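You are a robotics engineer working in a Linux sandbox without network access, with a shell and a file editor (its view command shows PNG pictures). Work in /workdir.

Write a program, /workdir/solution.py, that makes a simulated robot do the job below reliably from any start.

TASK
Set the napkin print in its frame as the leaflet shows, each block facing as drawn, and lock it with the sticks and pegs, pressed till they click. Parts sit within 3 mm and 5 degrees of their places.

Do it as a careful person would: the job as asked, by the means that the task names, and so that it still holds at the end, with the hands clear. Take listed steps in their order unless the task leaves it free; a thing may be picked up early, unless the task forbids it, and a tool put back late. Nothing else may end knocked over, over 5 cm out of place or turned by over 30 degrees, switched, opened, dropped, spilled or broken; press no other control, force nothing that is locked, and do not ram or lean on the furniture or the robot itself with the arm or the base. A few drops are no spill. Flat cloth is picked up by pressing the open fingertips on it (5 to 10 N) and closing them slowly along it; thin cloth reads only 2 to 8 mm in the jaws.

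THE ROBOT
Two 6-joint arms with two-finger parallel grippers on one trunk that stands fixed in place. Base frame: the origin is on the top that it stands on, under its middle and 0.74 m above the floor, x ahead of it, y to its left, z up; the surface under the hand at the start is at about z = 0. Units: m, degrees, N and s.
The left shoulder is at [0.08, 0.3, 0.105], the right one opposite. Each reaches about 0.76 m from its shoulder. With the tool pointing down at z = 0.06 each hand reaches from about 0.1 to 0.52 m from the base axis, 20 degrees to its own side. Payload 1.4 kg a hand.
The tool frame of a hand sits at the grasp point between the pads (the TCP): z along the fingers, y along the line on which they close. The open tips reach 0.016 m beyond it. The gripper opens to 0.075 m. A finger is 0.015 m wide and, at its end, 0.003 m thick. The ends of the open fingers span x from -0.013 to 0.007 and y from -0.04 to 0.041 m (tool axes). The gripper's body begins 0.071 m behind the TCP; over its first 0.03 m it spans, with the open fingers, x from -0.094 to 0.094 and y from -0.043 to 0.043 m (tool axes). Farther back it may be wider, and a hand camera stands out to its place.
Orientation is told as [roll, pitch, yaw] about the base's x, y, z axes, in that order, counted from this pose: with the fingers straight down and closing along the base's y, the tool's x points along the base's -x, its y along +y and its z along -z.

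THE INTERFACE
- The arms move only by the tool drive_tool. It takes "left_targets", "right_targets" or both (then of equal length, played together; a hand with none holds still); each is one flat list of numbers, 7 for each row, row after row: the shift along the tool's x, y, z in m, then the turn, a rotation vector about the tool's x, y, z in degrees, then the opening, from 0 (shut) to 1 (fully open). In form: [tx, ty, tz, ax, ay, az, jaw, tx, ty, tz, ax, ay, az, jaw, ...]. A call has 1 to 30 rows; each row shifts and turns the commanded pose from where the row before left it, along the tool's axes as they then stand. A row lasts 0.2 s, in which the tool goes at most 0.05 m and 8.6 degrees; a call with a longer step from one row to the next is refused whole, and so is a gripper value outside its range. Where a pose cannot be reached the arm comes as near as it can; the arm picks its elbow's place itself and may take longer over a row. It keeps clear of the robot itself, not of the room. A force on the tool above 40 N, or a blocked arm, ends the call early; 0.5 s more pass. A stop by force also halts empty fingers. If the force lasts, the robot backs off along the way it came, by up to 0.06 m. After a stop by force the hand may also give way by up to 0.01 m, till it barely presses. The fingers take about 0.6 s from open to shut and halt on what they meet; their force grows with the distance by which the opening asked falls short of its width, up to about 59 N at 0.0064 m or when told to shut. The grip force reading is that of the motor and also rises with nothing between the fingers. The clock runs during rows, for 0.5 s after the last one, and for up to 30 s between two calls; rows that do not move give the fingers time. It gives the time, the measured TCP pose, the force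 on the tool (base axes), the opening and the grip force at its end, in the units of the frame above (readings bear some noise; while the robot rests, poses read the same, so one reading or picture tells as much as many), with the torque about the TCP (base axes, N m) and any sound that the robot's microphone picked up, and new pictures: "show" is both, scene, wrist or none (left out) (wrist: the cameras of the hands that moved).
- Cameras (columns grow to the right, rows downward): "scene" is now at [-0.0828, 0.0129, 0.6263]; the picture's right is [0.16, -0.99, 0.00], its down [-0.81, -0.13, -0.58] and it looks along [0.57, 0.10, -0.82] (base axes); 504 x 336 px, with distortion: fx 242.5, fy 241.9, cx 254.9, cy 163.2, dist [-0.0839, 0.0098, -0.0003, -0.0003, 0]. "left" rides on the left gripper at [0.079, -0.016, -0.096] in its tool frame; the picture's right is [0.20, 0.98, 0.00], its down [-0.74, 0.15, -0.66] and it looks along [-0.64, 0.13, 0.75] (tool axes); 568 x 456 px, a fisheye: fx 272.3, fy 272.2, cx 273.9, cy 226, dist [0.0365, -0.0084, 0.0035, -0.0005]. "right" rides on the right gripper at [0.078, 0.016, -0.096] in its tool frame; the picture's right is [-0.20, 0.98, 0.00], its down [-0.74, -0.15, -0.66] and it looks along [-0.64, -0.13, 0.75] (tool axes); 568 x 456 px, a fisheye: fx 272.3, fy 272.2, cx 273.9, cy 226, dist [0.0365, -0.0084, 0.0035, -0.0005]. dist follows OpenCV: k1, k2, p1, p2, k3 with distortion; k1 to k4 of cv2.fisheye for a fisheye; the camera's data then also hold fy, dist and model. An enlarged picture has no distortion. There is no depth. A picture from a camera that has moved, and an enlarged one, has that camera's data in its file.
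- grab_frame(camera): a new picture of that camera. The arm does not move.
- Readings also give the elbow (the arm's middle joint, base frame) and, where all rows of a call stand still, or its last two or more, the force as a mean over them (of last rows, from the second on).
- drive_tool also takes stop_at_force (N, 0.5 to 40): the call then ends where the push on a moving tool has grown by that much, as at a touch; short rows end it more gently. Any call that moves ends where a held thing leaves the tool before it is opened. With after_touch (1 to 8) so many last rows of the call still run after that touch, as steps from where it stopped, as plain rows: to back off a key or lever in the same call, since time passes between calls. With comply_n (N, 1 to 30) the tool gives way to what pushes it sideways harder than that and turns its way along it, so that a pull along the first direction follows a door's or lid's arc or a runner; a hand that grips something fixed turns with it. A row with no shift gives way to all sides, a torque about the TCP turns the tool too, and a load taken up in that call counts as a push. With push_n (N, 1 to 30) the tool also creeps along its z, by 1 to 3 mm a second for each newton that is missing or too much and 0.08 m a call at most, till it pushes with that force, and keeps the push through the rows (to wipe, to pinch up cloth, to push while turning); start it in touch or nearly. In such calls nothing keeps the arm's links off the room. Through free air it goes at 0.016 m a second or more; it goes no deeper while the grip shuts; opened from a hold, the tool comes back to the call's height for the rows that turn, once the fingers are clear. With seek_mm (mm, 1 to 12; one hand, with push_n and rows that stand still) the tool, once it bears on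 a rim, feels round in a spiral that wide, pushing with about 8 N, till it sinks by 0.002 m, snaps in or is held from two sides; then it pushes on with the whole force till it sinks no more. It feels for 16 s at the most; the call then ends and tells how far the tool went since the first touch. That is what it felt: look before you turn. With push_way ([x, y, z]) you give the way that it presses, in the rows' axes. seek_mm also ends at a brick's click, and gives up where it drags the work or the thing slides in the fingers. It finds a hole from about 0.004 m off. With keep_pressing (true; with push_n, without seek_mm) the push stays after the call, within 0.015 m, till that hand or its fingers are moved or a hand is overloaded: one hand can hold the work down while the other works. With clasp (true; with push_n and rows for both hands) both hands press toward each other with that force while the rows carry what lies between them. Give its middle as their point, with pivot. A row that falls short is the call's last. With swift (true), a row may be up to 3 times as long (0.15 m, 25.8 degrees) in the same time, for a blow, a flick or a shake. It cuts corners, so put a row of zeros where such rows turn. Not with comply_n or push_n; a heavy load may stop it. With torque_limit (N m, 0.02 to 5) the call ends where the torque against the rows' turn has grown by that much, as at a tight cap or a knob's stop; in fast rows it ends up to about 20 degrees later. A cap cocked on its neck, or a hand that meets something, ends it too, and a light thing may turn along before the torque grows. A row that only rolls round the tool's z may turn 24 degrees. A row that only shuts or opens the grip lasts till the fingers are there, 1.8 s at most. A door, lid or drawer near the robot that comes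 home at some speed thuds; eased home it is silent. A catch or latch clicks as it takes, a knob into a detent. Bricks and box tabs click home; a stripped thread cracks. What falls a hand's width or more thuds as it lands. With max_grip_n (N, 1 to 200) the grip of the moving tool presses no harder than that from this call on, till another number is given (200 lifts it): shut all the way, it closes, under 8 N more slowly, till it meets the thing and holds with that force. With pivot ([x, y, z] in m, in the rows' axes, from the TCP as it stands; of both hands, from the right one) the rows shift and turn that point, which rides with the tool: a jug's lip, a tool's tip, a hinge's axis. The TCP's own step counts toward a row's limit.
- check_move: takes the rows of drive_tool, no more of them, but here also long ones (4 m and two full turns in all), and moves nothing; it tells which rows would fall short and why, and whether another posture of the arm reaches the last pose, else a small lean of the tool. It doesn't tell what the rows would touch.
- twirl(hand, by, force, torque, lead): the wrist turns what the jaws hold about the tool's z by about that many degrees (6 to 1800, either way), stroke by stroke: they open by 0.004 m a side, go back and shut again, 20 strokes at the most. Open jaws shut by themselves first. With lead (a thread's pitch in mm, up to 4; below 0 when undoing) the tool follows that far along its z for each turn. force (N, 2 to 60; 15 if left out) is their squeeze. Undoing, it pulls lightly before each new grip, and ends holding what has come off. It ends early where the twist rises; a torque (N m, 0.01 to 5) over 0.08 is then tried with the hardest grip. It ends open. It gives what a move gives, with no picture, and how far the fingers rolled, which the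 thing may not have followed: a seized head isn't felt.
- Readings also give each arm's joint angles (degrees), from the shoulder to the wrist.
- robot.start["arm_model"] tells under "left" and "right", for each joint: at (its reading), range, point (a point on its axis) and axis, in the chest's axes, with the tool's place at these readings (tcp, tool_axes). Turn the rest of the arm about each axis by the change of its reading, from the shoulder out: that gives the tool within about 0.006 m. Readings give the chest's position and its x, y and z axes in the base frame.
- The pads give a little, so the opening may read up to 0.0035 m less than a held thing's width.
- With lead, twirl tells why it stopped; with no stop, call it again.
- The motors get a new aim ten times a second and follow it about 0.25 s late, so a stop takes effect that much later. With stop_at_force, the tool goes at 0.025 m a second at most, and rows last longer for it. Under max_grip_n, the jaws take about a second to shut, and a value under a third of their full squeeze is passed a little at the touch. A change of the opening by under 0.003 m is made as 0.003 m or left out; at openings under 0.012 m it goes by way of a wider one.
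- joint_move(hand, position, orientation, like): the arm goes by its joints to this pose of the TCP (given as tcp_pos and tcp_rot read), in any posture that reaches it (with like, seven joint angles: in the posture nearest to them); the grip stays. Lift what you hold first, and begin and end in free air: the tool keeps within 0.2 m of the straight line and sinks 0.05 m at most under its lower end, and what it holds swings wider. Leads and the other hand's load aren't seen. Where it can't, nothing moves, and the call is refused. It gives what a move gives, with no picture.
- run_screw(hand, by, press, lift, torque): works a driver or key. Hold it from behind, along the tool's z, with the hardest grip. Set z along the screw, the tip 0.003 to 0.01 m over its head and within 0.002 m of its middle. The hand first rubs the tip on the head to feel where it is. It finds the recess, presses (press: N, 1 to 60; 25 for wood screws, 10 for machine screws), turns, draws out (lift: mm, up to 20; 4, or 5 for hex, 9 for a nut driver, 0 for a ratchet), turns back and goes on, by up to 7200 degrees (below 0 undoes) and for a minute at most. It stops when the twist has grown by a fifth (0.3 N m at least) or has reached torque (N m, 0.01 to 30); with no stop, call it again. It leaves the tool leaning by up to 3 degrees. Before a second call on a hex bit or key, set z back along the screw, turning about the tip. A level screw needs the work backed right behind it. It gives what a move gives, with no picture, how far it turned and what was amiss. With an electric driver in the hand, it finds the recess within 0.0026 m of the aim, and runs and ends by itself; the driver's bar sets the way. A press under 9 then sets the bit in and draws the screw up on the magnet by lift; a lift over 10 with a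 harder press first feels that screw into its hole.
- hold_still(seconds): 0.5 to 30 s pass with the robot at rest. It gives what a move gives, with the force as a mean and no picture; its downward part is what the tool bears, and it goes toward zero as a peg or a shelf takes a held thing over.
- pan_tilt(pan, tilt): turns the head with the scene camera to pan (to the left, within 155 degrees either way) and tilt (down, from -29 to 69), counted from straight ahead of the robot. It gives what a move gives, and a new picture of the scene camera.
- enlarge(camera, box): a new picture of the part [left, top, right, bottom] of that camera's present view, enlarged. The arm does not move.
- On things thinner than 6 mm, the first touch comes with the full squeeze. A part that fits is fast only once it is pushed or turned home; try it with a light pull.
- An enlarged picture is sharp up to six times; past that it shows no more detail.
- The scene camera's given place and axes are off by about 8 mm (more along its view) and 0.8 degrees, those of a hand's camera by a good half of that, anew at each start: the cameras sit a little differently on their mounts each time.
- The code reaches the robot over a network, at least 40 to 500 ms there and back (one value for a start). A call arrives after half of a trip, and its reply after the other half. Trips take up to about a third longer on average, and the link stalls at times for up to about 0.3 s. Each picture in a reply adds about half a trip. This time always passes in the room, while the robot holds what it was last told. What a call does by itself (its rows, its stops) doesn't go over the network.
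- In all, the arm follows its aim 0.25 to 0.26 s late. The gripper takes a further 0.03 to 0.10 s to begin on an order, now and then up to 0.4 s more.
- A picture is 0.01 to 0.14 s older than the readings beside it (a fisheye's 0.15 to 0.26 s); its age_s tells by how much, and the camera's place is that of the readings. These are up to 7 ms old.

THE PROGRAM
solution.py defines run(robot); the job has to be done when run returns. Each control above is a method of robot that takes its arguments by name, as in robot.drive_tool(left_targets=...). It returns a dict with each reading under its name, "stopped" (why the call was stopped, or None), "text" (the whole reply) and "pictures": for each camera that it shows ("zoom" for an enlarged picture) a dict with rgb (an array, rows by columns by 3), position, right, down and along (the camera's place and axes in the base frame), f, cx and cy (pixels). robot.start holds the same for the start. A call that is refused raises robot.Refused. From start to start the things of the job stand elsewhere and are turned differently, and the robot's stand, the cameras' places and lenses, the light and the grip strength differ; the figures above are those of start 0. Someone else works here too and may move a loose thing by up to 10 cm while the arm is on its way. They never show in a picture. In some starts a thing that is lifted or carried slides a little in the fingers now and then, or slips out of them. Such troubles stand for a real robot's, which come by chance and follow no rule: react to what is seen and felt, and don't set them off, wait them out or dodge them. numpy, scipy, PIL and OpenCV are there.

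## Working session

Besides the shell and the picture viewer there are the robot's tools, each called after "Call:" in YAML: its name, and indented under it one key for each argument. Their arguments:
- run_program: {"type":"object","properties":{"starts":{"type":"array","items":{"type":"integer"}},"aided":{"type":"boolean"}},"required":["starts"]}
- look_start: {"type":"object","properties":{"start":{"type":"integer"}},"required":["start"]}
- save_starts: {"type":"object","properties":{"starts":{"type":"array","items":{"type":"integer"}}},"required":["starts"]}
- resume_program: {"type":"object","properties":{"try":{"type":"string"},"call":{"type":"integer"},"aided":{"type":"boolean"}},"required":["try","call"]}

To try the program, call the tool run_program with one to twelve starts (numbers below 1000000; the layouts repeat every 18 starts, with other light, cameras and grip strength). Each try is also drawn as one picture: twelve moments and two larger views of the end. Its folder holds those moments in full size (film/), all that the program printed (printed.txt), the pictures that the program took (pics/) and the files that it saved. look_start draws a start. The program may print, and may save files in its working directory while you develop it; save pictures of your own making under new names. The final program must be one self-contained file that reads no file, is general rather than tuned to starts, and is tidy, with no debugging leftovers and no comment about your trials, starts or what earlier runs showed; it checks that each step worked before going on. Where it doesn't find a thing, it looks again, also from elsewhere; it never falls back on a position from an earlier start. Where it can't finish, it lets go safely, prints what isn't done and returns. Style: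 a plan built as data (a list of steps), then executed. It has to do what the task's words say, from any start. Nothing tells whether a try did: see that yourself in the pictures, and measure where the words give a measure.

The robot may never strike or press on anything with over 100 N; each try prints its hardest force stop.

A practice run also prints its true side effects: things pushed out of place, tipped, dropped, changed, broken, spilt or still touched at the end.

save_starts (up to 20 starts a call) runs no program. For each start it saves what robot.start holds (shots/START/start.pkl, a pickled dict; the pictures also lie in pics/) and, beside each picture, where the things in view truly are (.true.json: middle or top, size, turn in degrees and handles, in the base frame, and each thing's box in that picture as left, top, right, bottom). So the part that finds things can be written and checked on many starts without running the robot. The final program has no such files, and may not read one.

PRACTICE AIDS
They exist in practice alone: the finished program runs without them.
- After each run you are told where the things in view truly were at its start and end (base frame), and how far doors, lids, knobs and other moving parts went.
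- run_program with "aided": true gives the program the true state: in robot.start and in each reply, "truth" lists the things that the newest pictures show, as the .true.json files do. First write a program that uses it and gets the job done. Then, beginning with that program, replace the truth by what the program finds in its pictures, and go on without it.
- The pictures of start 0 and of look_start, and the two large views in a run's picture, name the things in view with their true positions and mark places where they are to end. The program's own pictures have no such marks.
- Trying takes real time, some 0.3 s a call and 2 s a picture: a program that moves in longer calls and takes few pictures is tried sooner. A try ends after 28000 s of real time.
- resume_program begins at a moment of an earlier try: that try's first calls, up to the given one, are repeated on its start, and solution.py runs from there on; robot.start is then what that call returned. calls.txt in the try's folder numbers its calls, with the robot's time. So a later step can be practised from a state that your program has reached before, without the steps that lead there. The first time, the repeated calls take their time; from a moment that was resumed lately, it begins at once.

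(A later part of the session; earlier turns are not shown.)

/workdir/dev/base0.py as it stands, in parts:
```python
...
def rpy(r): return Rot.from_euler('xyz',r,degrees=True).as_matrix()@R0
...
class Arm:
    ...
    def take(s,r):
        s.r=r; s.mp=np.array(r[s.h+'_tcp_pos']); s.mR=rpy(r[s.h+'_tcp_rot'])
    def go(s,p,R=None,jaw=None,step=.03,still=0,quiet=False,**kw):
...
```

Call:
run_program:
  starts: [0]

```text
start 0: the program ran to its end; ended at 56 s after 49 calls; force stops 0; side effects: none; picture: runs/004_start0/film.png
truly, at the start (base frame, m): corner block middle [0.203, 0.23, 0.021], turned -169.0 degrees; corner block middle [0.235, 0.28, 0.021], turned -90.0 degrees; corner block middle [0.294, 0.399, 0.021], turned -79.0 degrees; corner block middle [0.267, -0.129, 0.021], turned 76.0 degrees; long border block middle [0.43, 0.232, 0.021], turned 97.0 degrees; long border block middle [0.309, 0.296, 0.021], turned 103.0 degrees; short border block middle [0.244, -0.08, 0.021], turned -157.0 degrees; short border block middle [0.326, 0.215, 0.021], turned 23.0 degrees; flower block middle [0.309, -0.34, 0.021], turned -45.0 degrees; long locking stick middle [0.41, 0.05, 0.018], turned -90.0 degrees; short locking stick middle [0.437, -0.186, 0.018], turned -150.0 degrees; taper peg middle [0.42, -0.334, 0.017], turned 149.0 degrees; taper peg middle [0.445, -0.081, 0.017], turned -103.0 degrees; printing parts board middle [0.325, 0.05, 0.011], turned -90.0 degrees; printing frame middle [0.29, 0.05, 0.019], turned -90.0 degrees; dress form middle [0.61, 0.52, 0.03], turned 80.0 degrees
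truly, at the end (base frame, m): corner block middle [0.203, 0.23, 0.021], turned -169.0 degrees; corner block middle [0.235, 0.28, 0.021], turned -90.0 degrees; corner block middle [0.294, 0.399, 0.021], turned -79.0 degrees; corner block middle [0.267, -0.129, 0.021], turned 76.0 degrees; long border block middle [0.43, 0.232, 0.021], turned 97.0 degrees; long border block middle [0.309, 0.296, 0.021], turned 103.0 degrees; short border block middle [0.244, -0.08, 0.021], turned -157.0 degrees; short border block middle [0.326, 0.215, 0.021], turned 23.0 degrees; long locking stick middle [0.41, 0.05, 0.018], turned -90.0 degrees; short locking stick middle [0.437, -0.186, 0.018], turned -150.0 degrees; taper peg middle [0.445, -0.081, 0.017], turned -103.0 degrees; printing parts board middle [0.325, 0.05, 0.011], turned -90.0 degrees; printing frame middle [0.29, 0.05, 0.019], turned -90.0 degrees; printing leaflet middle [0.634, 0.025, 0.133], turned -97.0 degrees; dress form middle [0.61, 0.52, 0.03], turned 80.0 degrees
30. 105. 100.] [0. 0. 0.] err [-0.3 -0.4 -1.5] [0.2 0.5 0.1] F [1.9, -1.3, 0.4] w 0.075 None t 26.3
left cmd [330. 104. 100.] [0. 0. 0.] err [-0.8 -0.5 -1.6] [ 0.2  0.5 -0. ] F [0.6, -0.9, 0.3] w 0.075 None t 27.2
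left cmd [330. 103. 100.] [0. 0. 0.] err [-0.9  0.3 -1.6] [ 0.2  0.5 -0.1] F [-1.3, 0.9, -1.1] w 0.075 None t 28.2
left cmd [330. 102. 100.] [0. 0. 0.] err [-0.9  1.3 -1.6] [ 0.2  0.5 -0.1] F [-0.1, 1.3, -0.1] w 0.075 None t 29.2
left cmd [330. 101. 100.] [0. 0. 0.] err [-1.1  1.8 -1.2] [ 0.2  0.5 -0. ] F [-0.6, 1.4, -1.2] w 0.075 None t 30.1
left cmd [330. 100. 100.] [0. 0. 0.] err [-1.5  2.  -1.4] [ 0.2  0.5 -0. ] F [-0.9, 1.1, -1.3] w 0.075 None t 31.1
left cmd [330. 100. 101.] [0. 0. 0.] err [-0.9  1.5 -1.4] [ 0.1  0.3 -0. ] F [-0.8, 1.7, -1.2] w 0.075 None t 32.0
left cmd [330. 100. 102.] [0. 0. 0.] err [-0.5  0.6 -0.5] [0.  0.2 0. ] F [-3.0, 2.6, -2.6] w 0.075 None t 33.0
left cmd [330. 100. 103.] [0. 0. 0.] err [-0.2  0.6 -1.5] [0.  0.1 0. ] F [-0.6, 0.7, -0.5] w 0.075 None t 34.0
left cmd [330. 100. 104.] [0. 0. 0.] err [-0.2  0.6 -0.8] [0.  0.1 0. ] F [0.4, -0.2, 0.0] w 0.075 None t 34.9
left cmd [330. 100. 105.] [0. 0. 0.] err [ 0.  -0.3 -0.3] [-0.1  0.   0. ] F [-1.7, 0.6, -1.3] w 0.075 None t 35.9
left cmd [330. 100. 106.] [0. 0. 0.] err [ 0.2 -0.3 -1. ] [-0.1  0.   0. ] F [-1.9, 1.2, -0.1] w 0.075 None t 36.8
left cmd [330. 100. 105.] [0. 0. 0.] err [ 0.3 -0.3 -0. ] [-0.1  0.   0. ] F [-0.9, 0.0, -0.6] w 0.075 None t 37.8
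left cmd [330. 100. 104.] [0. 0. 0.] err [ 0.3 -0.3  0.9] [-0.1  0.   0. ] F [-1.1, -0.4, 0.3] w 0.075 None t 38.7
left cmd [330. 100. 103.] [0. 0. 0.] err [ 0.5 -0.5  1.8] [-0.2 -0.1 -0. ] F [0.2, 0.6, 1.1] w 0.075 None t 39.7
left cmd [330. 100. 102.] [0. 0. 0.] err [ 0.8 -0.6  2.5] [-0.2 -0.1 -0. ] F [0.4, -0.3, 0.7] w 0.075 None t 40.6
left cmd [330. 100. 101.] [0. 0. 0.] err [-0.3  0.2  1.1] [0.  0.1 0. ] F [1.2, -0.2, 0.3] w 0.075 None t 41.6
left cmd [330. 100. 100.] [0. 0. 0.] err [-0.5  0.3  1. ] [0.  0.2 0. ] F [1.2, 0.1, -0.2] w 0.075 None t 42.5
left cmd [310.  50.  70.] [0. 0. 0.] err [ 0.1 -0.2  2.5] [-0.2  0.   0. ] F [-3.8, 4.8, -0.4] w 0.075 None t 43.9
left cmd [310.  50.  70.] [  0.   0. -90.] err [ 1.4 -0.6 -1.1] [0.2 0.3 0.7] F [3.8, -3.9, 1.7] w 0.075 None t 48.4
left cmd [330. 250. 100.] [0. 0. 0.] err [ 0.8 -0.6 -1.5] [ 0.1 -0.  -0.3] F [-5.0, -0.9, -3.4] w 0.075 None t 52.4
right cmd [440. -90.  60.] [ 0.  0. 60.] err [ 0.3 -0.4  1.5] [ 0.2 -0.4 -0.5] F [-0.1, -0.1, 0.2] w 0.075 None t 55.1
```

```bash
cd /workdir; head -48 runs/004_start0/printed.txt | cut -c1-130; ls runs/004_start0/pics/*.png
```

```text
left cmd [392.9 296.8 110.2] [-0.2  2.3 -0. ] err [-0.1 -0.2  0. ] [0. 0. 0.] F [-0.8, 1.1, 0.2] w 0.075 None t 1.3
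time: 1.3
left_tcp_pos: [0.3928, 0.2966, 0.1102]
left_tcp_rot: [-0.2, 2.3, 0.0]
left_force: [-0.8, 1.1, 0.2]
left_mean force: [-0.06, -0.03, 0.05]
left_ft_torque: [-0.01, -0.03, -0.02]
left_width: 0.075
left_gripper_force: 0.1
left_joint angles: [0.4, 25.7, 0.0, 76.8, 79.9, 89.8, 0.4]
left_elbow: [0.195, 0.2991, 0.3429]
right_tcp_pos: [0.3979, -0.2964, 0.1175]
right_tcp_rot: [0.3, 2.0, 0.1]
right_force: [0.3, -0.1, -0.8]
right_mean force: [0.08, 0.13, 0.28]
right_ft_torque: [0.0, -0.03, 0.01]
right_width: 0.075
right_gripper_force: 0.0
right_joint angles: [0.4, 26.7, 0.0, 73.7, 81.7, 89.7, 0.3]
right_elbow: [0.198, -0.299, 0.3412]
left joints allow a turn about the tool's z of: [120.0, -120.0]
chest position: [-0.0, 0.0, 0.105]
chest axes: [[1.0, 0.0, 0.0], [0.0, 1.0, 0.0], [0.0, 0.0, 1.0]]
head pan, tilt: [9.5, 54.8]
left cmd [392.9 296.8 110.2] [-0.2  2.3 -0. ] err [-0.1 -0.2  0. ] [0. 0. 0.] F [0.8, 0.0, -0.2] w 0.075 None t 2.6
left cmd [330. 100. 100.] [0. 0. 0.] err [ 0.   0.8 -0.6] [-0.2  0.1  0. ] F [7.6, -3.6, 2.1] w 0.075 None t 4.9
left cmd [330. 100. 100.] [0. 0. 0.] err [ 0.   0.9 -0.8] [-0.2  0.1  0. ] F [2.1, -0.1, 0.4] w 0.075 None t 6.5
left cmd [330. 100. 100.] [0. 0. 0.] err [ 0.   0.9 -0.8] [-0.2  0.1  0. ] F [1.1, -0.7, 1.1] w 0.075 None t 7.9
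left cmd [331. 100. 100.] [0. 0. 0.] err [-0.9  0.8 -0.7] [-0.2  0.1  0. ] F [-1.2, 1.5, -0.4] w 0.075 None t 8.8
left cmd [332. 100. 100.] [0. 0. 0.] err [-0.6  0.4  0.3] [-0.3 -0.1 -0. ] F [-1.5, 1.6, -1.3] w 0.075 None t 9.8
left cmd [333. 100. 100.] [0. 0. 0.] err [0.  0.4 0.6] [-0.1 -0.   0.1] F [-6.5, 4.6, -3.5] w 0.075 None t 10.8
left cmd [334. 100. 100.] [0. 0. 0.] err [-1.   0.   0.5] [-0.2  0.   0. ] F [-1.9, 0.8, -1.4] w 0.075 None t 11.7
left cmd [335. 100. 100.] [0. 0. 0.] err [-1.3 -0.6  0.3] [-0.1  0.   0. ] F [-6.9, 4.1, -2.7] w 0.075 None t 12.8
left cmd [336. 100. 100.] [0. 0. 0.] err [-0.3 -0.5  0. ] [-0.2 -0.1  0.2] F [-7.9, 4.1, -3.5] w 0.075 None t 13.8
left cmd [335. 100. 100.] [0. 0. 0.] err [-0.1 -0.7  0.4] [-0.2 -0.   0.1] F [-1.7, 0.6, -0.7] w 0.075 None t 14.7
left cmd [334. 100. 100.] [0. 0. 0.] err [ 0.6 -1.1  0.4] [-0.2 -0.1 -0. ] F [0.5, -0.7, 0.1] w 0.075 None t 15.6
left cmd [333. 100. 100.] [0. 0. 0.] err [ 1.5 -1.2  0.3] [-0.2  0.   0. ] F [1.6, -0.3, 0.6] w 0.075 None t 16.6
left cmd [332. 100. 100.] [0. 0. 0.] err [ 1.5 -1.2 -0.4] [-0.1  0.1  0. ] F [2.0, -1.5, 0.4] w 0.075 None t 17.6
left cmd [331. 100. 100.] [0. 0. 0.] err [ 1.1  0.  -1.4] [ 0.1  0.3 -0. ] F [1.4, -1.8, 0.7] w 0.075 None t 18.6
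left cmd [330. 100. 100.] [0. 0. 0.] err [ 0.4  0.2 -0.3] [ 0.1  0.3 -0. ] F [2.0, -0.6, 0.0] w 0.075 None t 19.6
left cmd [330. 101. 100.] [0. 0. 0.] err [ 0.6 -0.4 -0.5] [ 0.1  0.3 -0. ] F [2.3, -1.5, 1.4] w 0.075 None t 20.5
left cmd [330. 102. 100.] [0. 0. 0.] err [ 0.7 -0.9 -0.7] [0.1 0.4 0.1] F [2.0, -1.9, 0.3] w 0.075 None t 21.5
left cmd [330. 103. 100.] [0. 0. 0.] err [-0.4 -0.4 -1.2] [0.2 0.5 0.1] F [1.9, -2.0, 0.1] w 0.075 None t 22.4
left cmd [330. 104. 100.] [0. 0. 0.] err [-0.8 -0.5 -1.6] [0.2 0.5 0.1] F [1.8, -1.6, 1.6] w 0.075 None t 23.4
left cmd [330. 105. 100.] [0. 0. 0.] err [-0.9 -1.5 -1.6] [0.2 0.5 0.1] F [1.6, -1.7, 1.0] w 0.075 None t 24.4
left cmd [330. 106. 100.] [0. 0. 0.] err [-0.3 -1.5 -1.5] [0.2 0.5 0.1] F [1.5, -1.7, 0.4] w 0.075 None t 25.3
left cmd [330. 105. 100.] [0. 0. 0.] err [-0.3 -0.4 -1.5] [0.2 0.5 0.1] F [1.9, -1.3, 0.4] w 0.075 None t 26.3
left cmd [330. 104. 100.] [0. 0. 0.] err [-0.8 -0.5 -1.6] [ 0.2  0.5 -0. ] F [0.6, -0.9, 0.3] w 0.075 None t 27.2
runs/004_start0/pics/000_left.png
runs/004_start0/pics/000_right.png
runs/004_start0/pics/000_scene.png
runs/004_start0/pics/003_left.png
runs/004_start0/pics/003_scene.png
runs/004_start0/pics/048_left.png
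runs/004_start0/pics/048_scene.png
runs/004_start0/pics/049_zoom.png
runs/004_start0/pics/050_zoom.png
runs/004_start0/pics/051_left.png
runs/004_start0/pics/051_scene.png
runs/004_start0/pics/052_zoom.png
runs/004_start0/pics/053_left.png
runs/004_start0/pics/054_right.png
runs/004_start0/pics/054_scene.png
runs/004_start0/pics/055_zoom.png
```

```bash
cd /workdir; cat > dev/mont.py <<'E'
import sys
from PIL import Image, ImageDraw
def mont(fs,out,cols=3,scale=1):
    ims=[Image.open(f).convert('RGB') if isinstance(f,str) else Image.fromarray(f) for f in fs]
    w=int(max(i.width for i in ims)*scale);h=int(max(i.height for i in ims)*scale)
    cols=min(cols,len(ims))
    W=Image.new('RGB',(w*cols,h*((len(ims)+cols-1)//cols)))
    for k,i in enumerate(ims):
        i=i.resize((int(i.width*scale),int(i.height*scale)),Image.LANCZOS)
        if isinstance(fs[k],str): ImageDraw.Draw(i).text((2,2),fs[k].split('/')[-1],fill=(255,255,0))
        W.paste(i,((k%cols)*w,(k//cols)*h))
    W.save(out)
if __name__=='__main__':
    mont(sys.argv[3:],'/workdir/pics/m.png',int(sys.argv[1]),float(sys.argv[2]))
E
cd runs/004_start0/pics; python3 /workdir/dev/mont.py 3 1 003_left.png 048_left.png 051_left.png 053_left.png 054_right.png 055_zoom.png 050_zoom.png 052_zoom.png 054_scene.png; cat 055_zoom.json 054_right.json
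```

```text
{"position": [0.3859, -0.1496, 0.1573], "right": [-0.7403, 0.6723, 0.0002], "down": [0.5043, 0.5551, 0.6614], "along": [0.4446, 0.4897, -0.7501], "f": 1220.4, "cx": 234.5, "cy": 503.2, "age_s": 0.227}{"position": [0.386, -0.1494, 0.1572], "right": [-0.7408, 0.6718, -0.0011], "down": [0.5031, 0.5558, 0.6618], "along": [0.4452, 0.4896, -0.7497], "f": 272.3, "cx": 273.9, "cy": 226.0, "fy": 272.2, "dist": [0.0365, -0.0084, 0.0035, -0.0005], "model": "fisheye", "age_s": 0.236}
```

View /workdir/pics/m.png

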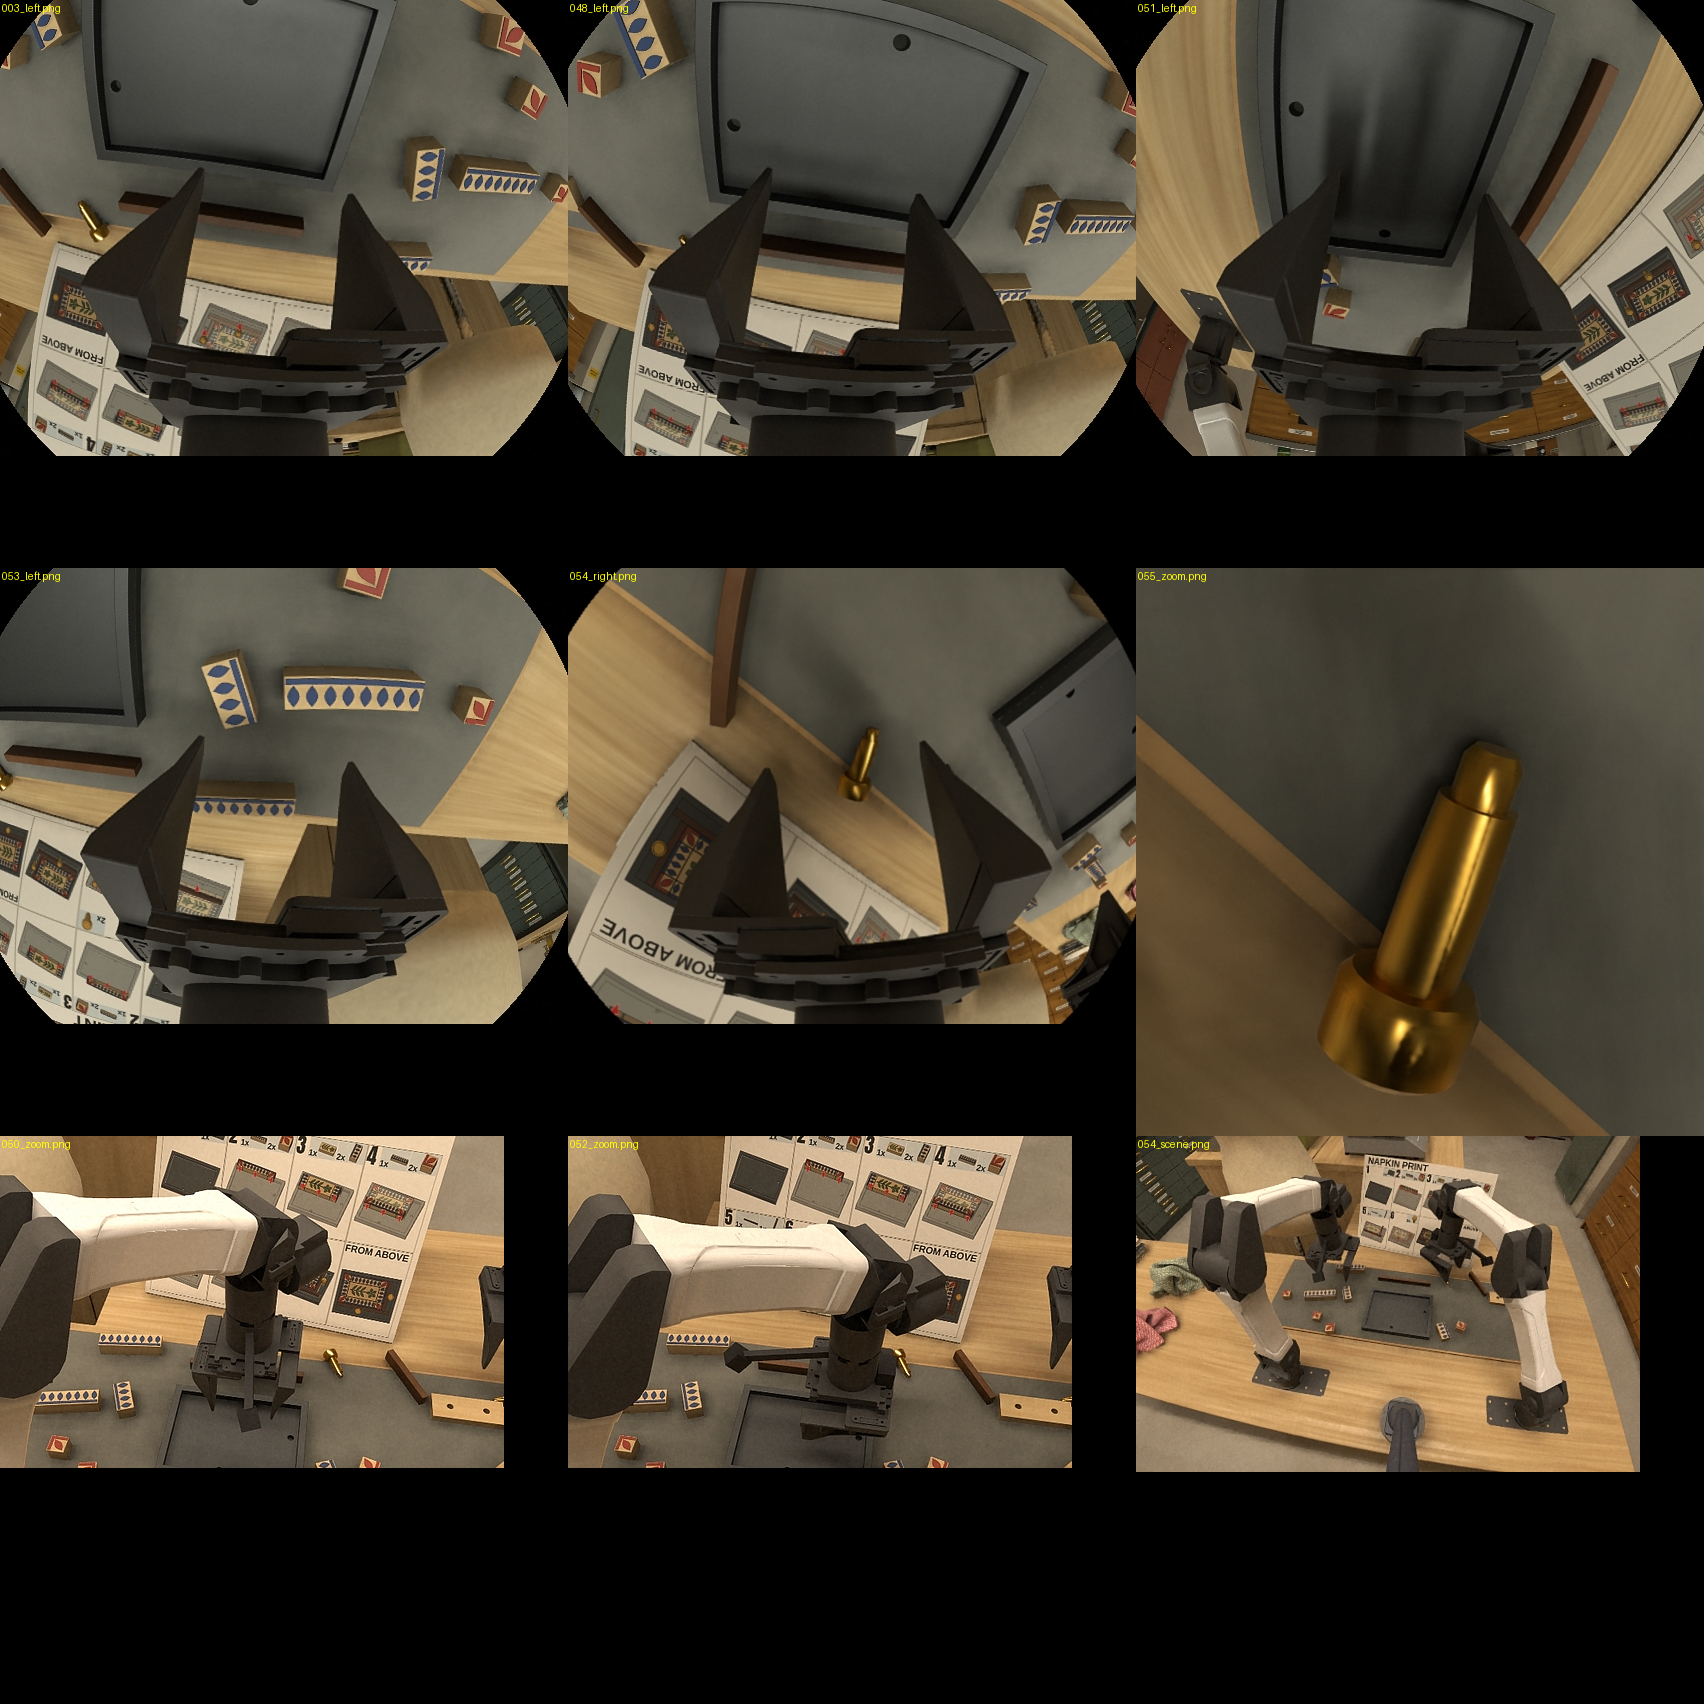

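```bash
cd /workdir; cat > dev/cam0.py <<'E'
class Cam:
    def __init__(s,d):
        s.p=np.array(d['position'],float); M=np.array([d['right'],d['down'],d['along']],float).T
        u,_,v=np.linalg.svd(M); s.R=u@v
        s.f=np.array([d['f'],d.get('fy',d['f'])]); s.c=np.array([d['cx'],d['cy']]); s.model=d.get('model'); s.k=np.array(d.get('dist',[0]*5),float); s.rgb=d.get('rgb')
    def pix(s,X):
        X=np.asarray(X,float); x=X[...,:2]; z=X[...,2:]
        if s.model=='fisheye':
            r=np.linalg.norm(x,axis=-1,keepdims=True)+1e-12; t=np.arctan2(r,z); t2=t*t
            q=x/r*t*(1+t2*(s.k[0]+t2*(s.k[1]+t2*(s.k[2]+t2*s.k[3]))))
        else:
            q=x/z
            if s.model:
                r2=(q*q).sum(-1,keepdims=True); a,b=q[...,:1],q[...,1:]
                q=q*(1+s.k[0]*r2+s.k[1]*r2*r2)+np.concatenate([2*s.k[2]*a*b+s.k[3]*(r2+2*a*a),s.k[2]*(r2+2*b*b)+2*s.k[3]*a*b],-1)
        return q*s.f+s.c
    def proj(s,X): return s.pix((np.asarray(X,float)-s.p)@s.R)
    def ray(s,px):
        q=(np.asarray(px,float)-s.c)/s.f
        if s.model=='fisheye':
            rd=np.linalg.norm(q,axis=-1,keepdims=True)+1e-12; t=rd
            for _ in range(8):
                t2=t*t; t=rd/(1+t2*(s.k[0]+t2*(s.k[1]+t2*(s.k[2]+t2*s.k[3]))))
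            return np.concatenate([q/rd*np.sin(t),np.cos(t)],-1)
        u=q
        if s.model:
            for _ in range(10):
                r2=(u*u).sum(-1,keepdims=True); u=q/(1+s.k[0]*r2+s.k[1]*r2*r2)
        v=np.concatenate([u,np.ones_like(u[...,:1])],-1)
        return v/np.linalg.norm(v,axis=-1,keepdims=True)
E
cat > dev/e2.py <<'E'
LOG=[]
def shot(robot,A,tag,X=None,rad=.03):
    r=robot.hold_still(seconds=.5); A.take(r)
    f=robot.grab_frame(camera=A.h); d=f['pictures'][A.h]
    e=dict(tag=tag,h=A.h,r={k:v for k,v in r.items() if k not in('pictures','text','truth')},full=d,cmd=(A.p,A.R))
    if X is not None:
        c=Cam(d); u=c.proj(X); k=rad/np.linalg.norm(np.array(X)-c.p)*272
        b=[max(0,u[0]-k),max(0,u[1]-k),min(567,u[0]+k),min(455,u[1]+k)]
        e['box']=[int(v) for v in b]
        e['zoom']=robot.enlarge(camera=A.h,box=e['box'])['pictures']['zoom']
    LOG.append(e); pickle.dump(LOG,open('log.pkl','wb'))
def over(A,X,yaw,back,h,pitch=0):
    R=rpy([0,pitch,yaw]); fw=np.array([np.cos(np.radians(yaw)),np.sin(np.radians(yaw)),0])
    A.go(np.array(X)+fw*back+[0,0,h],R)
def run(robot):
    L=Arm(robot,'left'); Rr=Arm(robot,'right')
    for tag,X,rad in (('cb',[.235,.28,.03],.035),('sb',[.326,.215,.03],.045),('lb',[.309,.296,.03],.07)):
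        for yaw,back in ((0,.06),(-70,.02),(70,.0)):
            over(L,X,yaw,back,.045); shot(robot,L,tag,X,rad)
    for X,yaw,h in (([.36,.05,.02],0,.09),([.33,.08,.02],0,.05),([.29,0.02,.02],-70,.08),([.30,0.10,.02],50,.08),([.24,0.05,.02],-130,.08)):
        over(L,X,yaw,0,h); shot(robot,L,'pf',[.29,.05,.02],.12)
    over(L,[.42,.05,.02],0,.0,.08); shot(robot,L,'ls',[.41,.05,.02],.1)
    L.go([.3,.35,.11],rpy([0,0,0]))
    for tag,X,rad in (('fb',[.309,-.34,.03],.07),('hold',[.39,-.27,.02],.065),('peg',[.445,-.081,.017],.04)):
        for yaw,back in ((0,.0 if tag=='peg' else .05),(-70,.02),(70,.02)):
            over(Rr,X,yaw,back,.055); shot(robot,Rr,tag,X,rad)
    Rr.go([.25,-.35,.12],rpy([0,0,0]))
    Rr.go([.1,-.05,.08],rpy([0,0,90]))
    Rr.go([.1,-.1,.06],rpy([0,0,90]))
    for j in (1,.7,.4,.2,0):
        Rr.go(Rr.p,jaw=j); shot(robot,Rr,'jaw%g'%j,Rr.mp,.06)
E
cat dev/base0.py dev/cam0.py dev/e2.py > solution.py
```

```text
(no output)
```

Call:
run_program:
  starts: [0]

```text
start 0: the program ran to its end; ended at 155 s after 120 calls; force stops 0; side effects: none; picture: runs/005_start0/film.png
truly, at the start (base frame, m): corner block middle [0.203, 0.23, 0.021], turned -169.0 degrees; corner block middle [0.235, 0.28, 0.021], turned -90.0 degrees; corner block middle [0.294, 0.399, 0.021], turned -79.0 degrees; corner block middle [0.267, -0.129, 0.021], turned 76.0 degrees; long border block middle [0.43, 0.232, 0.021], turned 97.0 degrees; long border block middle [0.309, 0.296, 0.021], turned 103.0 degrees; short border block middle [0.244, -0.08, 0.021], turned -157.0 degrees; short border block middle [0.326, 0.215, 0.021], turned 23.0 degrees; flower block middle [0.309, -0.34, 0.021], turned -45.0 degrees; long locking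 stick middle [0.41, 0.05, 0.018], turned -90.0 degrees; short locking stick middle [0.437, -0.186, 0.018], turned -150.0 degrees; taper peg middle [0.42, -0.334, 0.017], turned 149.0 degrees; taper peg middle [0.445, -0.081, 0.017], turned -103.0 degrees; printing parts board middle [0.325, 0.05, 0.011], turned -90.0 degrees; printing frame middle [0.29, 0.05, 0.019], turned -90.0 degrees; dress form middle [0.61, 0.52, 0.03], turned 80.0 degrees
truly, at the end (base frame, m): corner block middle [0.203, 0.23, 0.021], turned -169.0 degrees; corner block middle [0.253, 0.228, 0.021], turned -84.0 degrees; corner block middle [0.294, 0.399, 0.021], turned -79.0 degrees; corner block middle [0.267, -0.129, 0.021], turned 76.0 degrees; long border block middle [0.43, 0.232, 0.021], turned 97.0 degrees; long border block middle [0.309, 0.296, 0.021], turned 103.0 degrees; short border block middle [0.244, -0.08, 0.021], turned -157.0 degrees; short border block middle [0.326, 0.215, 0.021], turned 23.0 degrees; flower block middle [0.309, -0.34, 0.021], turned -45.0 degrees; long locking stick middle [0.41, 0.05, 0.018], turned -90.0 degrees; short locking stick middle [0.437, -0.186, 0.018], turned -150.0 degrees; taper peg middle [0.42, -0.334, 0.017], turned 149.0 degrees; taper peg middle [0.445, -0.081, 0.017], turned -103.0 degrees; printing frame middle [0.29, 0.05, 0.019], turned -90.0 degrees; printing parts board middle [0.325, 0.05, 0.011], turned -90.0 degrees; dress form middle [0.61, 0.52, 0.03], turned 80.0 degrees
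   0. -130.] err [ 2.5  0.  -0.2] [0.2 0.1 1. ] F [-1.3, 3.9, -1.9] w 0.075 None t 75.0
left cmd [420.  50. 100.] [0. 0. 0.] err [-23.8   1.9  -0.5] [ -0.3  -0.6 -16.7] F [-4.0, 1.9, -1.2] w 0.075 None t 81.1
left cmd [300. 350. 110.] [0. 0. 0.] err [66.5 26.3 -4.4] [  0.4   0.1 -16.3] F [-1.3, -0.6, -1.6] w 0.075 None t 86.1
right cmd [ 359. -340.   85.] [0. 0. 0.] err [-0.4  1.9 -0.6] [0.1 0.5 0.1] F [4.6, 0.3, 1.0] w 0.075 None t 87.4
right cmd [ 315.8 -358.8   85. ] [  0.   0. -70.] err [-0.2  0.3 -0.7] [0.1 0.5 0.5] F [2.9, 0.6, 0.7] w 0.075 None t 92.4
right cmd [ 315.8 -321.2   85. ] [ 0.  0. 70.] err [ 1.5  0.1 -0.8] [-0.   0.2 -0.2] F [2.0, 0.5, 1.0] w 0.075 None t 99.3
right cmd [ 440. -270.   75.] [0. 0. 0.] err [-0.2  3.   0.8] [ 0.1 -0.4  0.6] F [2.7, 1.2, 0.5] w 0.075 None t 104.3
right cmd [ 396.8 -288.8   75. ] [  0.   0. -70.] err [-0.8  1.9 -1.3] [-0.2  0.5  0.5] F [-4.9, 0.5, -1.8] w 0.075 None t 109.4
right cmd [ 396.8 -251.2   75. ] [ 0.  0. 70.] err [ 0.5 -0.8 -1.5] [ 0.   0.3 -0.3] F [6.9, 2.5, 1.2] w 0.075 None t 116.4
right cmd [445. -81.  72.] [0. 0. 0.] err [ 4.   2.2 -0.5] [ 0.9 -1.6  0.5] F [-12.4, -6.6, -3.6] w 0.075 None t 121.4
right cmd [451.8 -99.8  72. ] [  0.   0. -70.] err [-1.8  2.2 -2.6] [-0.3  0.4  0.9] F [4.0, 1.0, 0.3] w 0.075 None t 126.3
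right cmd [451.8 -62.2  72. ] [ 0.  0. 70.] err [  6.8 -17.6  -2. ] [  2.5  -1.2 -76.8] F [-0.3, 0.2, -2.0] w 0.075 None t 131.1
right cmd [ 250. -350.  120.] [0. 0. 0.] err [-45.4 363.9 -16.3] [ -0.1  -0.  -58.5] F [1.4, 2.3, 0.4] w 0.075 None t 135.9
right cmd [100. -50.  80.] [ 0.  0. 90.] err [169.5 166.5  11.2] [   0.8    0.3 -116.2] F [-7.5, -10.4, -4.1] w 0.075 None t 137.8
right cmd [ 100. -100.   60.] [ 0.  0. 90.] err [124.5 237.6   6.4] [-1.000e-01 -1.000e-01 -1.158e+02] F [5.9, 9.6, 2.6] w 0.075 None t 139.0
right cmd [ 100. -100.   60.] [ 0.  0. 90.] err [124.6 237.1   6.6] [-1.000e-01 -1.000e-01 -1.158e+02] F [1.5, 4.1, 0.2] w 0.075 None t 139.9
right cmd [ 100. -100.   60.] [ 0.  0. 90.] err [124.5 237.1   6.7] [  -0.    -0.  -115.8] F [1.7, 2.3, -0.1] w 0.053 None t 143.1
right cmd [ 100. -100.   60.] [ 0.  0. 90.] err [124.5 237.1   6.9] [ 2.000e-01  1.000e-01 -1.158e+02] F [1.8, 2.1, 1.7] w 0.03 None t 146.3
right cmd [ 100. -100.   60.] [ 0.  0. 90.] err [124.5 237.9   8.8] [   0.5    0.3 -115.9] F [1.1, 1.6, 0.3] w 0.015 None t 149.5
right cmd [ 100. -100.   60.] [ 0.  0. 90.] err [124.4 237.7   8.8] [   0.5    0.3 -115.9] F [2.0, 1.0, 0.5] w 0.0 None t 152.7
```

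```bash
cd /workdir; ls runs/005_start0; cut -c1-130 runs/005_start0/printed.txt | head -12
```

```text
calls.txt
film
film.png
log.pkl
pics
printed.txt
solution.py
left cmd [295. 280.  75.] [0. 0. 0.] err [ 0.8 -0.4 -0.2] [-0.3  0.4  0. ] F [5.7, -0.9, 1.0] w 0.075 None t 1.5
left cmd [241.8 261.2  75. ] [  0.   0. -70.] err [ 2.3 -0.   0.2] [-0.  -0.2  0.6] F [4.3, 0.5, 1.1] w 0.075 None t 6.4
left cmd [235. 280.  75.] [ 0.  0. 70.] err [ 2.  -0.4  0.6] [ 0.2 -0.1 -0.2] F [0.8, -0.2, -0.8] w 0.075 None t 13.3
left cmd [386. 215.  75.] [0. 0. 0.] err [-1.1  0.2  0.8] [ 0.2 -0.2  0.6] F [-7.8, 2.4, -3.7] w 0.075 None t 18.5
left cmd [332.8 196.2  75. ] [  0.   0. -70.] err [ 0.9  0.4 -0.7] [0.2 0.4 0.8] F [2.7, -0.5, 0.5] w 0.075 None t 23.5
left cmd [326. 215.  75.] [ 0.  0. 70.] err [ 0.7 -0.4 -0.6] [-0.1  0.4  0.2] F [2.1, -0.1, 1.5] w 0.075 None t 30.4
left cmd [369. 296.  75.] [0. 0. 0.] err [-0.4  0.1  0.8] [0.1 0.  0.5] F [-7.1, -1.3, -3.4] w 0.075 None t 35.4
left cmd [315.8 277.2  75. ] [  0.   0. -70.] err [1.3 0.8 0. ] [-0.1  0.1  0.7] F [-1.8, 2.7, -0.5] w 0.075 None t 40.4
left cmd [309. 296.  75.] [ 0.  0. 70.] err [ 1.1 -0.2  0.7] [0.1 0.2 0.3] F [2.9, 0.0, 0.9] w 0.075 None t 47.4
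left cmd [360.  50. 110.] [0. 0. 0.] err [3.4 2.2 1.9] [-0.2 -0.2  0.9] F [5.8, -4.3, 2.6] w 0.075 None t 52.5
left cmd [330.  80.  70.] [0. 0. 0.] err [ 1.4 -1.5 -0.7] [ 0.  -0.1  0.5] F [7.2, -3.9, 1.2] w 0.075 None t 55.7
left cmd [290.  20. 100.] [  0.   0. -70.] err [2.2 0.8 0.3] [-0.3 -0.2  1. ] F [-3.9, 6.7, -3.0] w 0.075 None t 60.6
```

```bash
cd /workdir; cat > /tmp/a.py <<'E'
import sys; sys.path.insert(0,'/workdir/dev')
from mont import mont
import pickle
L=pickle.load(open('runs/005_start0/log.pkl','rb'))
for i,e in enumerate(L): print(i,e['tag'],e['r'][e['h']+'_joint angles'],e['box'],e['zoom']['rgb'].shape,e['zoom']['f'])
mont([L[i]['zoom']['rgb'] for i in (3,4,5,6,7,9,15,16,18,19,21,22)],'pics/m.png',4,.8)
E
python3 /tmp/a.py
```

```text
0 cb [4.0, 3.2, 0.0, 112.9, 64.2, 89.7, 4.1] [233, 4, 366, 137] (568, 568, 3) 768.1
1 cb [22.2, -11.7, 0.0, 126.4, 65.1, 90.1, -47.6] [215, 75, 340, 200] (568, 568, 3) 1074.2
2 cb [-6.1, -16.7, 0.0, 130.1, 66.6, 90.2, 63.8] [218, 112, 335, 230] (568, 568, 3) 1224.1
3 sb [12.9, 24.5, 0.0, 86.0, 69.6, 90.1, 13.2] [213, 0, 383, 154] (568, 568, 3) 659.3
4 sb [26.5, 12.6, 0.0, 102.2, 65.6, 90.0, -42.6] [200, 61, 360, 221] (568, 568, 3) 824.3
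5 sb [8.8, 4.3, 0.0, 111.7, 64.3, 89.9, 79.0] [199, 96, 350, 247] (568, 568, 3) 928.9
6 lb [0.6, 18.4, 0.0, 94.3, 67.1, 90.1, 1.1] [167, 0, 431, 202] (568, 568, 3) 409.4
7 lb [13.0, 2.9, 0.0, 113.0, 64.1, 89.9, -56.3] [154, 16, 403, 265] (568, 568, 3) 464.4
8 lb [-8.0, 0.4, 0.0, 115.6, 64.2, 90.1, 62.3] [159, 53, 393, 288] (568, 568, 3) 540.7
9 pf [35.6, 35.9, 0.0, 60.3, 83.5, 90.0, 36.3] [123, 0, 470, 215] (568, 568, 3) 286.1
10 pf [35.0, 25.9, 0.0, 85.6, 68.7, 90.0, 35.6] [18, 0, 453, 310] (568, 568, 3) 179.2
11 pf [52.2, 29.8, 0.0, 72.4, 77.4, 89.9, -16.8] [118, 0, 472, 287] (568, 568, 3) 278.4
12 pf [31.6, 10.3, 0.0, 99.2, 70.8, 90.0, 81.6] [68, 0, 435, 259] (568, 568, 3) 263.5
13 pf [61.4, 11.7, 0.0, 97.5, 71.1, 89.9, -67.6] [165, 0, 509, 291] (568, 568, 3) 211.2
14 ls [34.6, 46.0, 0.0, 45.8, 87.5, 90.0, 17.9] [136, 26, 410, 300] (568, 568, 3) 424.5
15 fb [-6.3, 16.9, 0.0, 94.5, 69.2, 90.0, -6.4] [127, 0, 373, 211] (568, 568, 3) 446.4
16 fb [-20.1, 4.9, 0.0, 108.9, 66.7, 90.0, 49.4] [151, 19, 385, 253] (568, 568, 3) 503.1
17 fb [4.2, 1.3, 0.0, 112.6, 66.3, 90.0, -65.5] [149, 15, 385, 251] (568, 568, 3) 493.1
18 hold [4.4, 35.0, 0.0, 69.8, 74.9, 89.9, 3.8] [137, 0, 365, 200] (568, 568, 3) 488.9
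19 hold [-4.7, 18.8, 0.0, 94.2, 67.2, 90.1, 65.0] [159, 27, 377, 245] (568, 568, 3) 555.8
20 hold [14.3, 21.1, 0.0, 91.2, 68.0, 90.0, -55.5] [155, 25, 374, 244] (568, 568, 3) 549.9
21 peg [27.1, 53.2, 0.0, 39.1, 85.7, 89.9, 26.7] [200, 92, 329, 221] (568, 568, 3) 1079.9
22 peg [21.7, 39.0, 0.0, 64.9, 76.6, 90.1, 91.0] [204, 72, 339, 208] (568, 568, 3) 987.1
23 peg [26.1, 54.2, 0.0, 37.7, 85.5, 90.1, 32.7] [193, 78, 327, 212] (568, 568, 3) 1006.5
24 jaw1 [64.0, 47.3, 0.0, 51.2, 81.6, 90.0, 89.8] [144, 90, 404, 351] (568, 568, 3) 507.8
25 jaw0.7 [64.0, 47.1, 0.0, 51.6, 81.3, 90.0, 89.8] [144, 90, 404, 351] (568, 568, 3) 507.8
26 jaw0.4 [64.0, 46.9, 0.0, 52.0, 81.0, 90.0, 89.8] [144, 91, 404, 351] (568, 568, 3) 508.3
27 jaw0.2 [64.0, 46.8, 0.0, 51.6, 81.1, 90.0, 89.9] [143, 90, 404, 350] (568, 568, 3) 505.5
28 jaw0 [64.0, 46.8, 0.0, 51.6, 81.1, 90.0, 89.9] [143, 90, 403, 350] (568, 568, 3) 507.6
```

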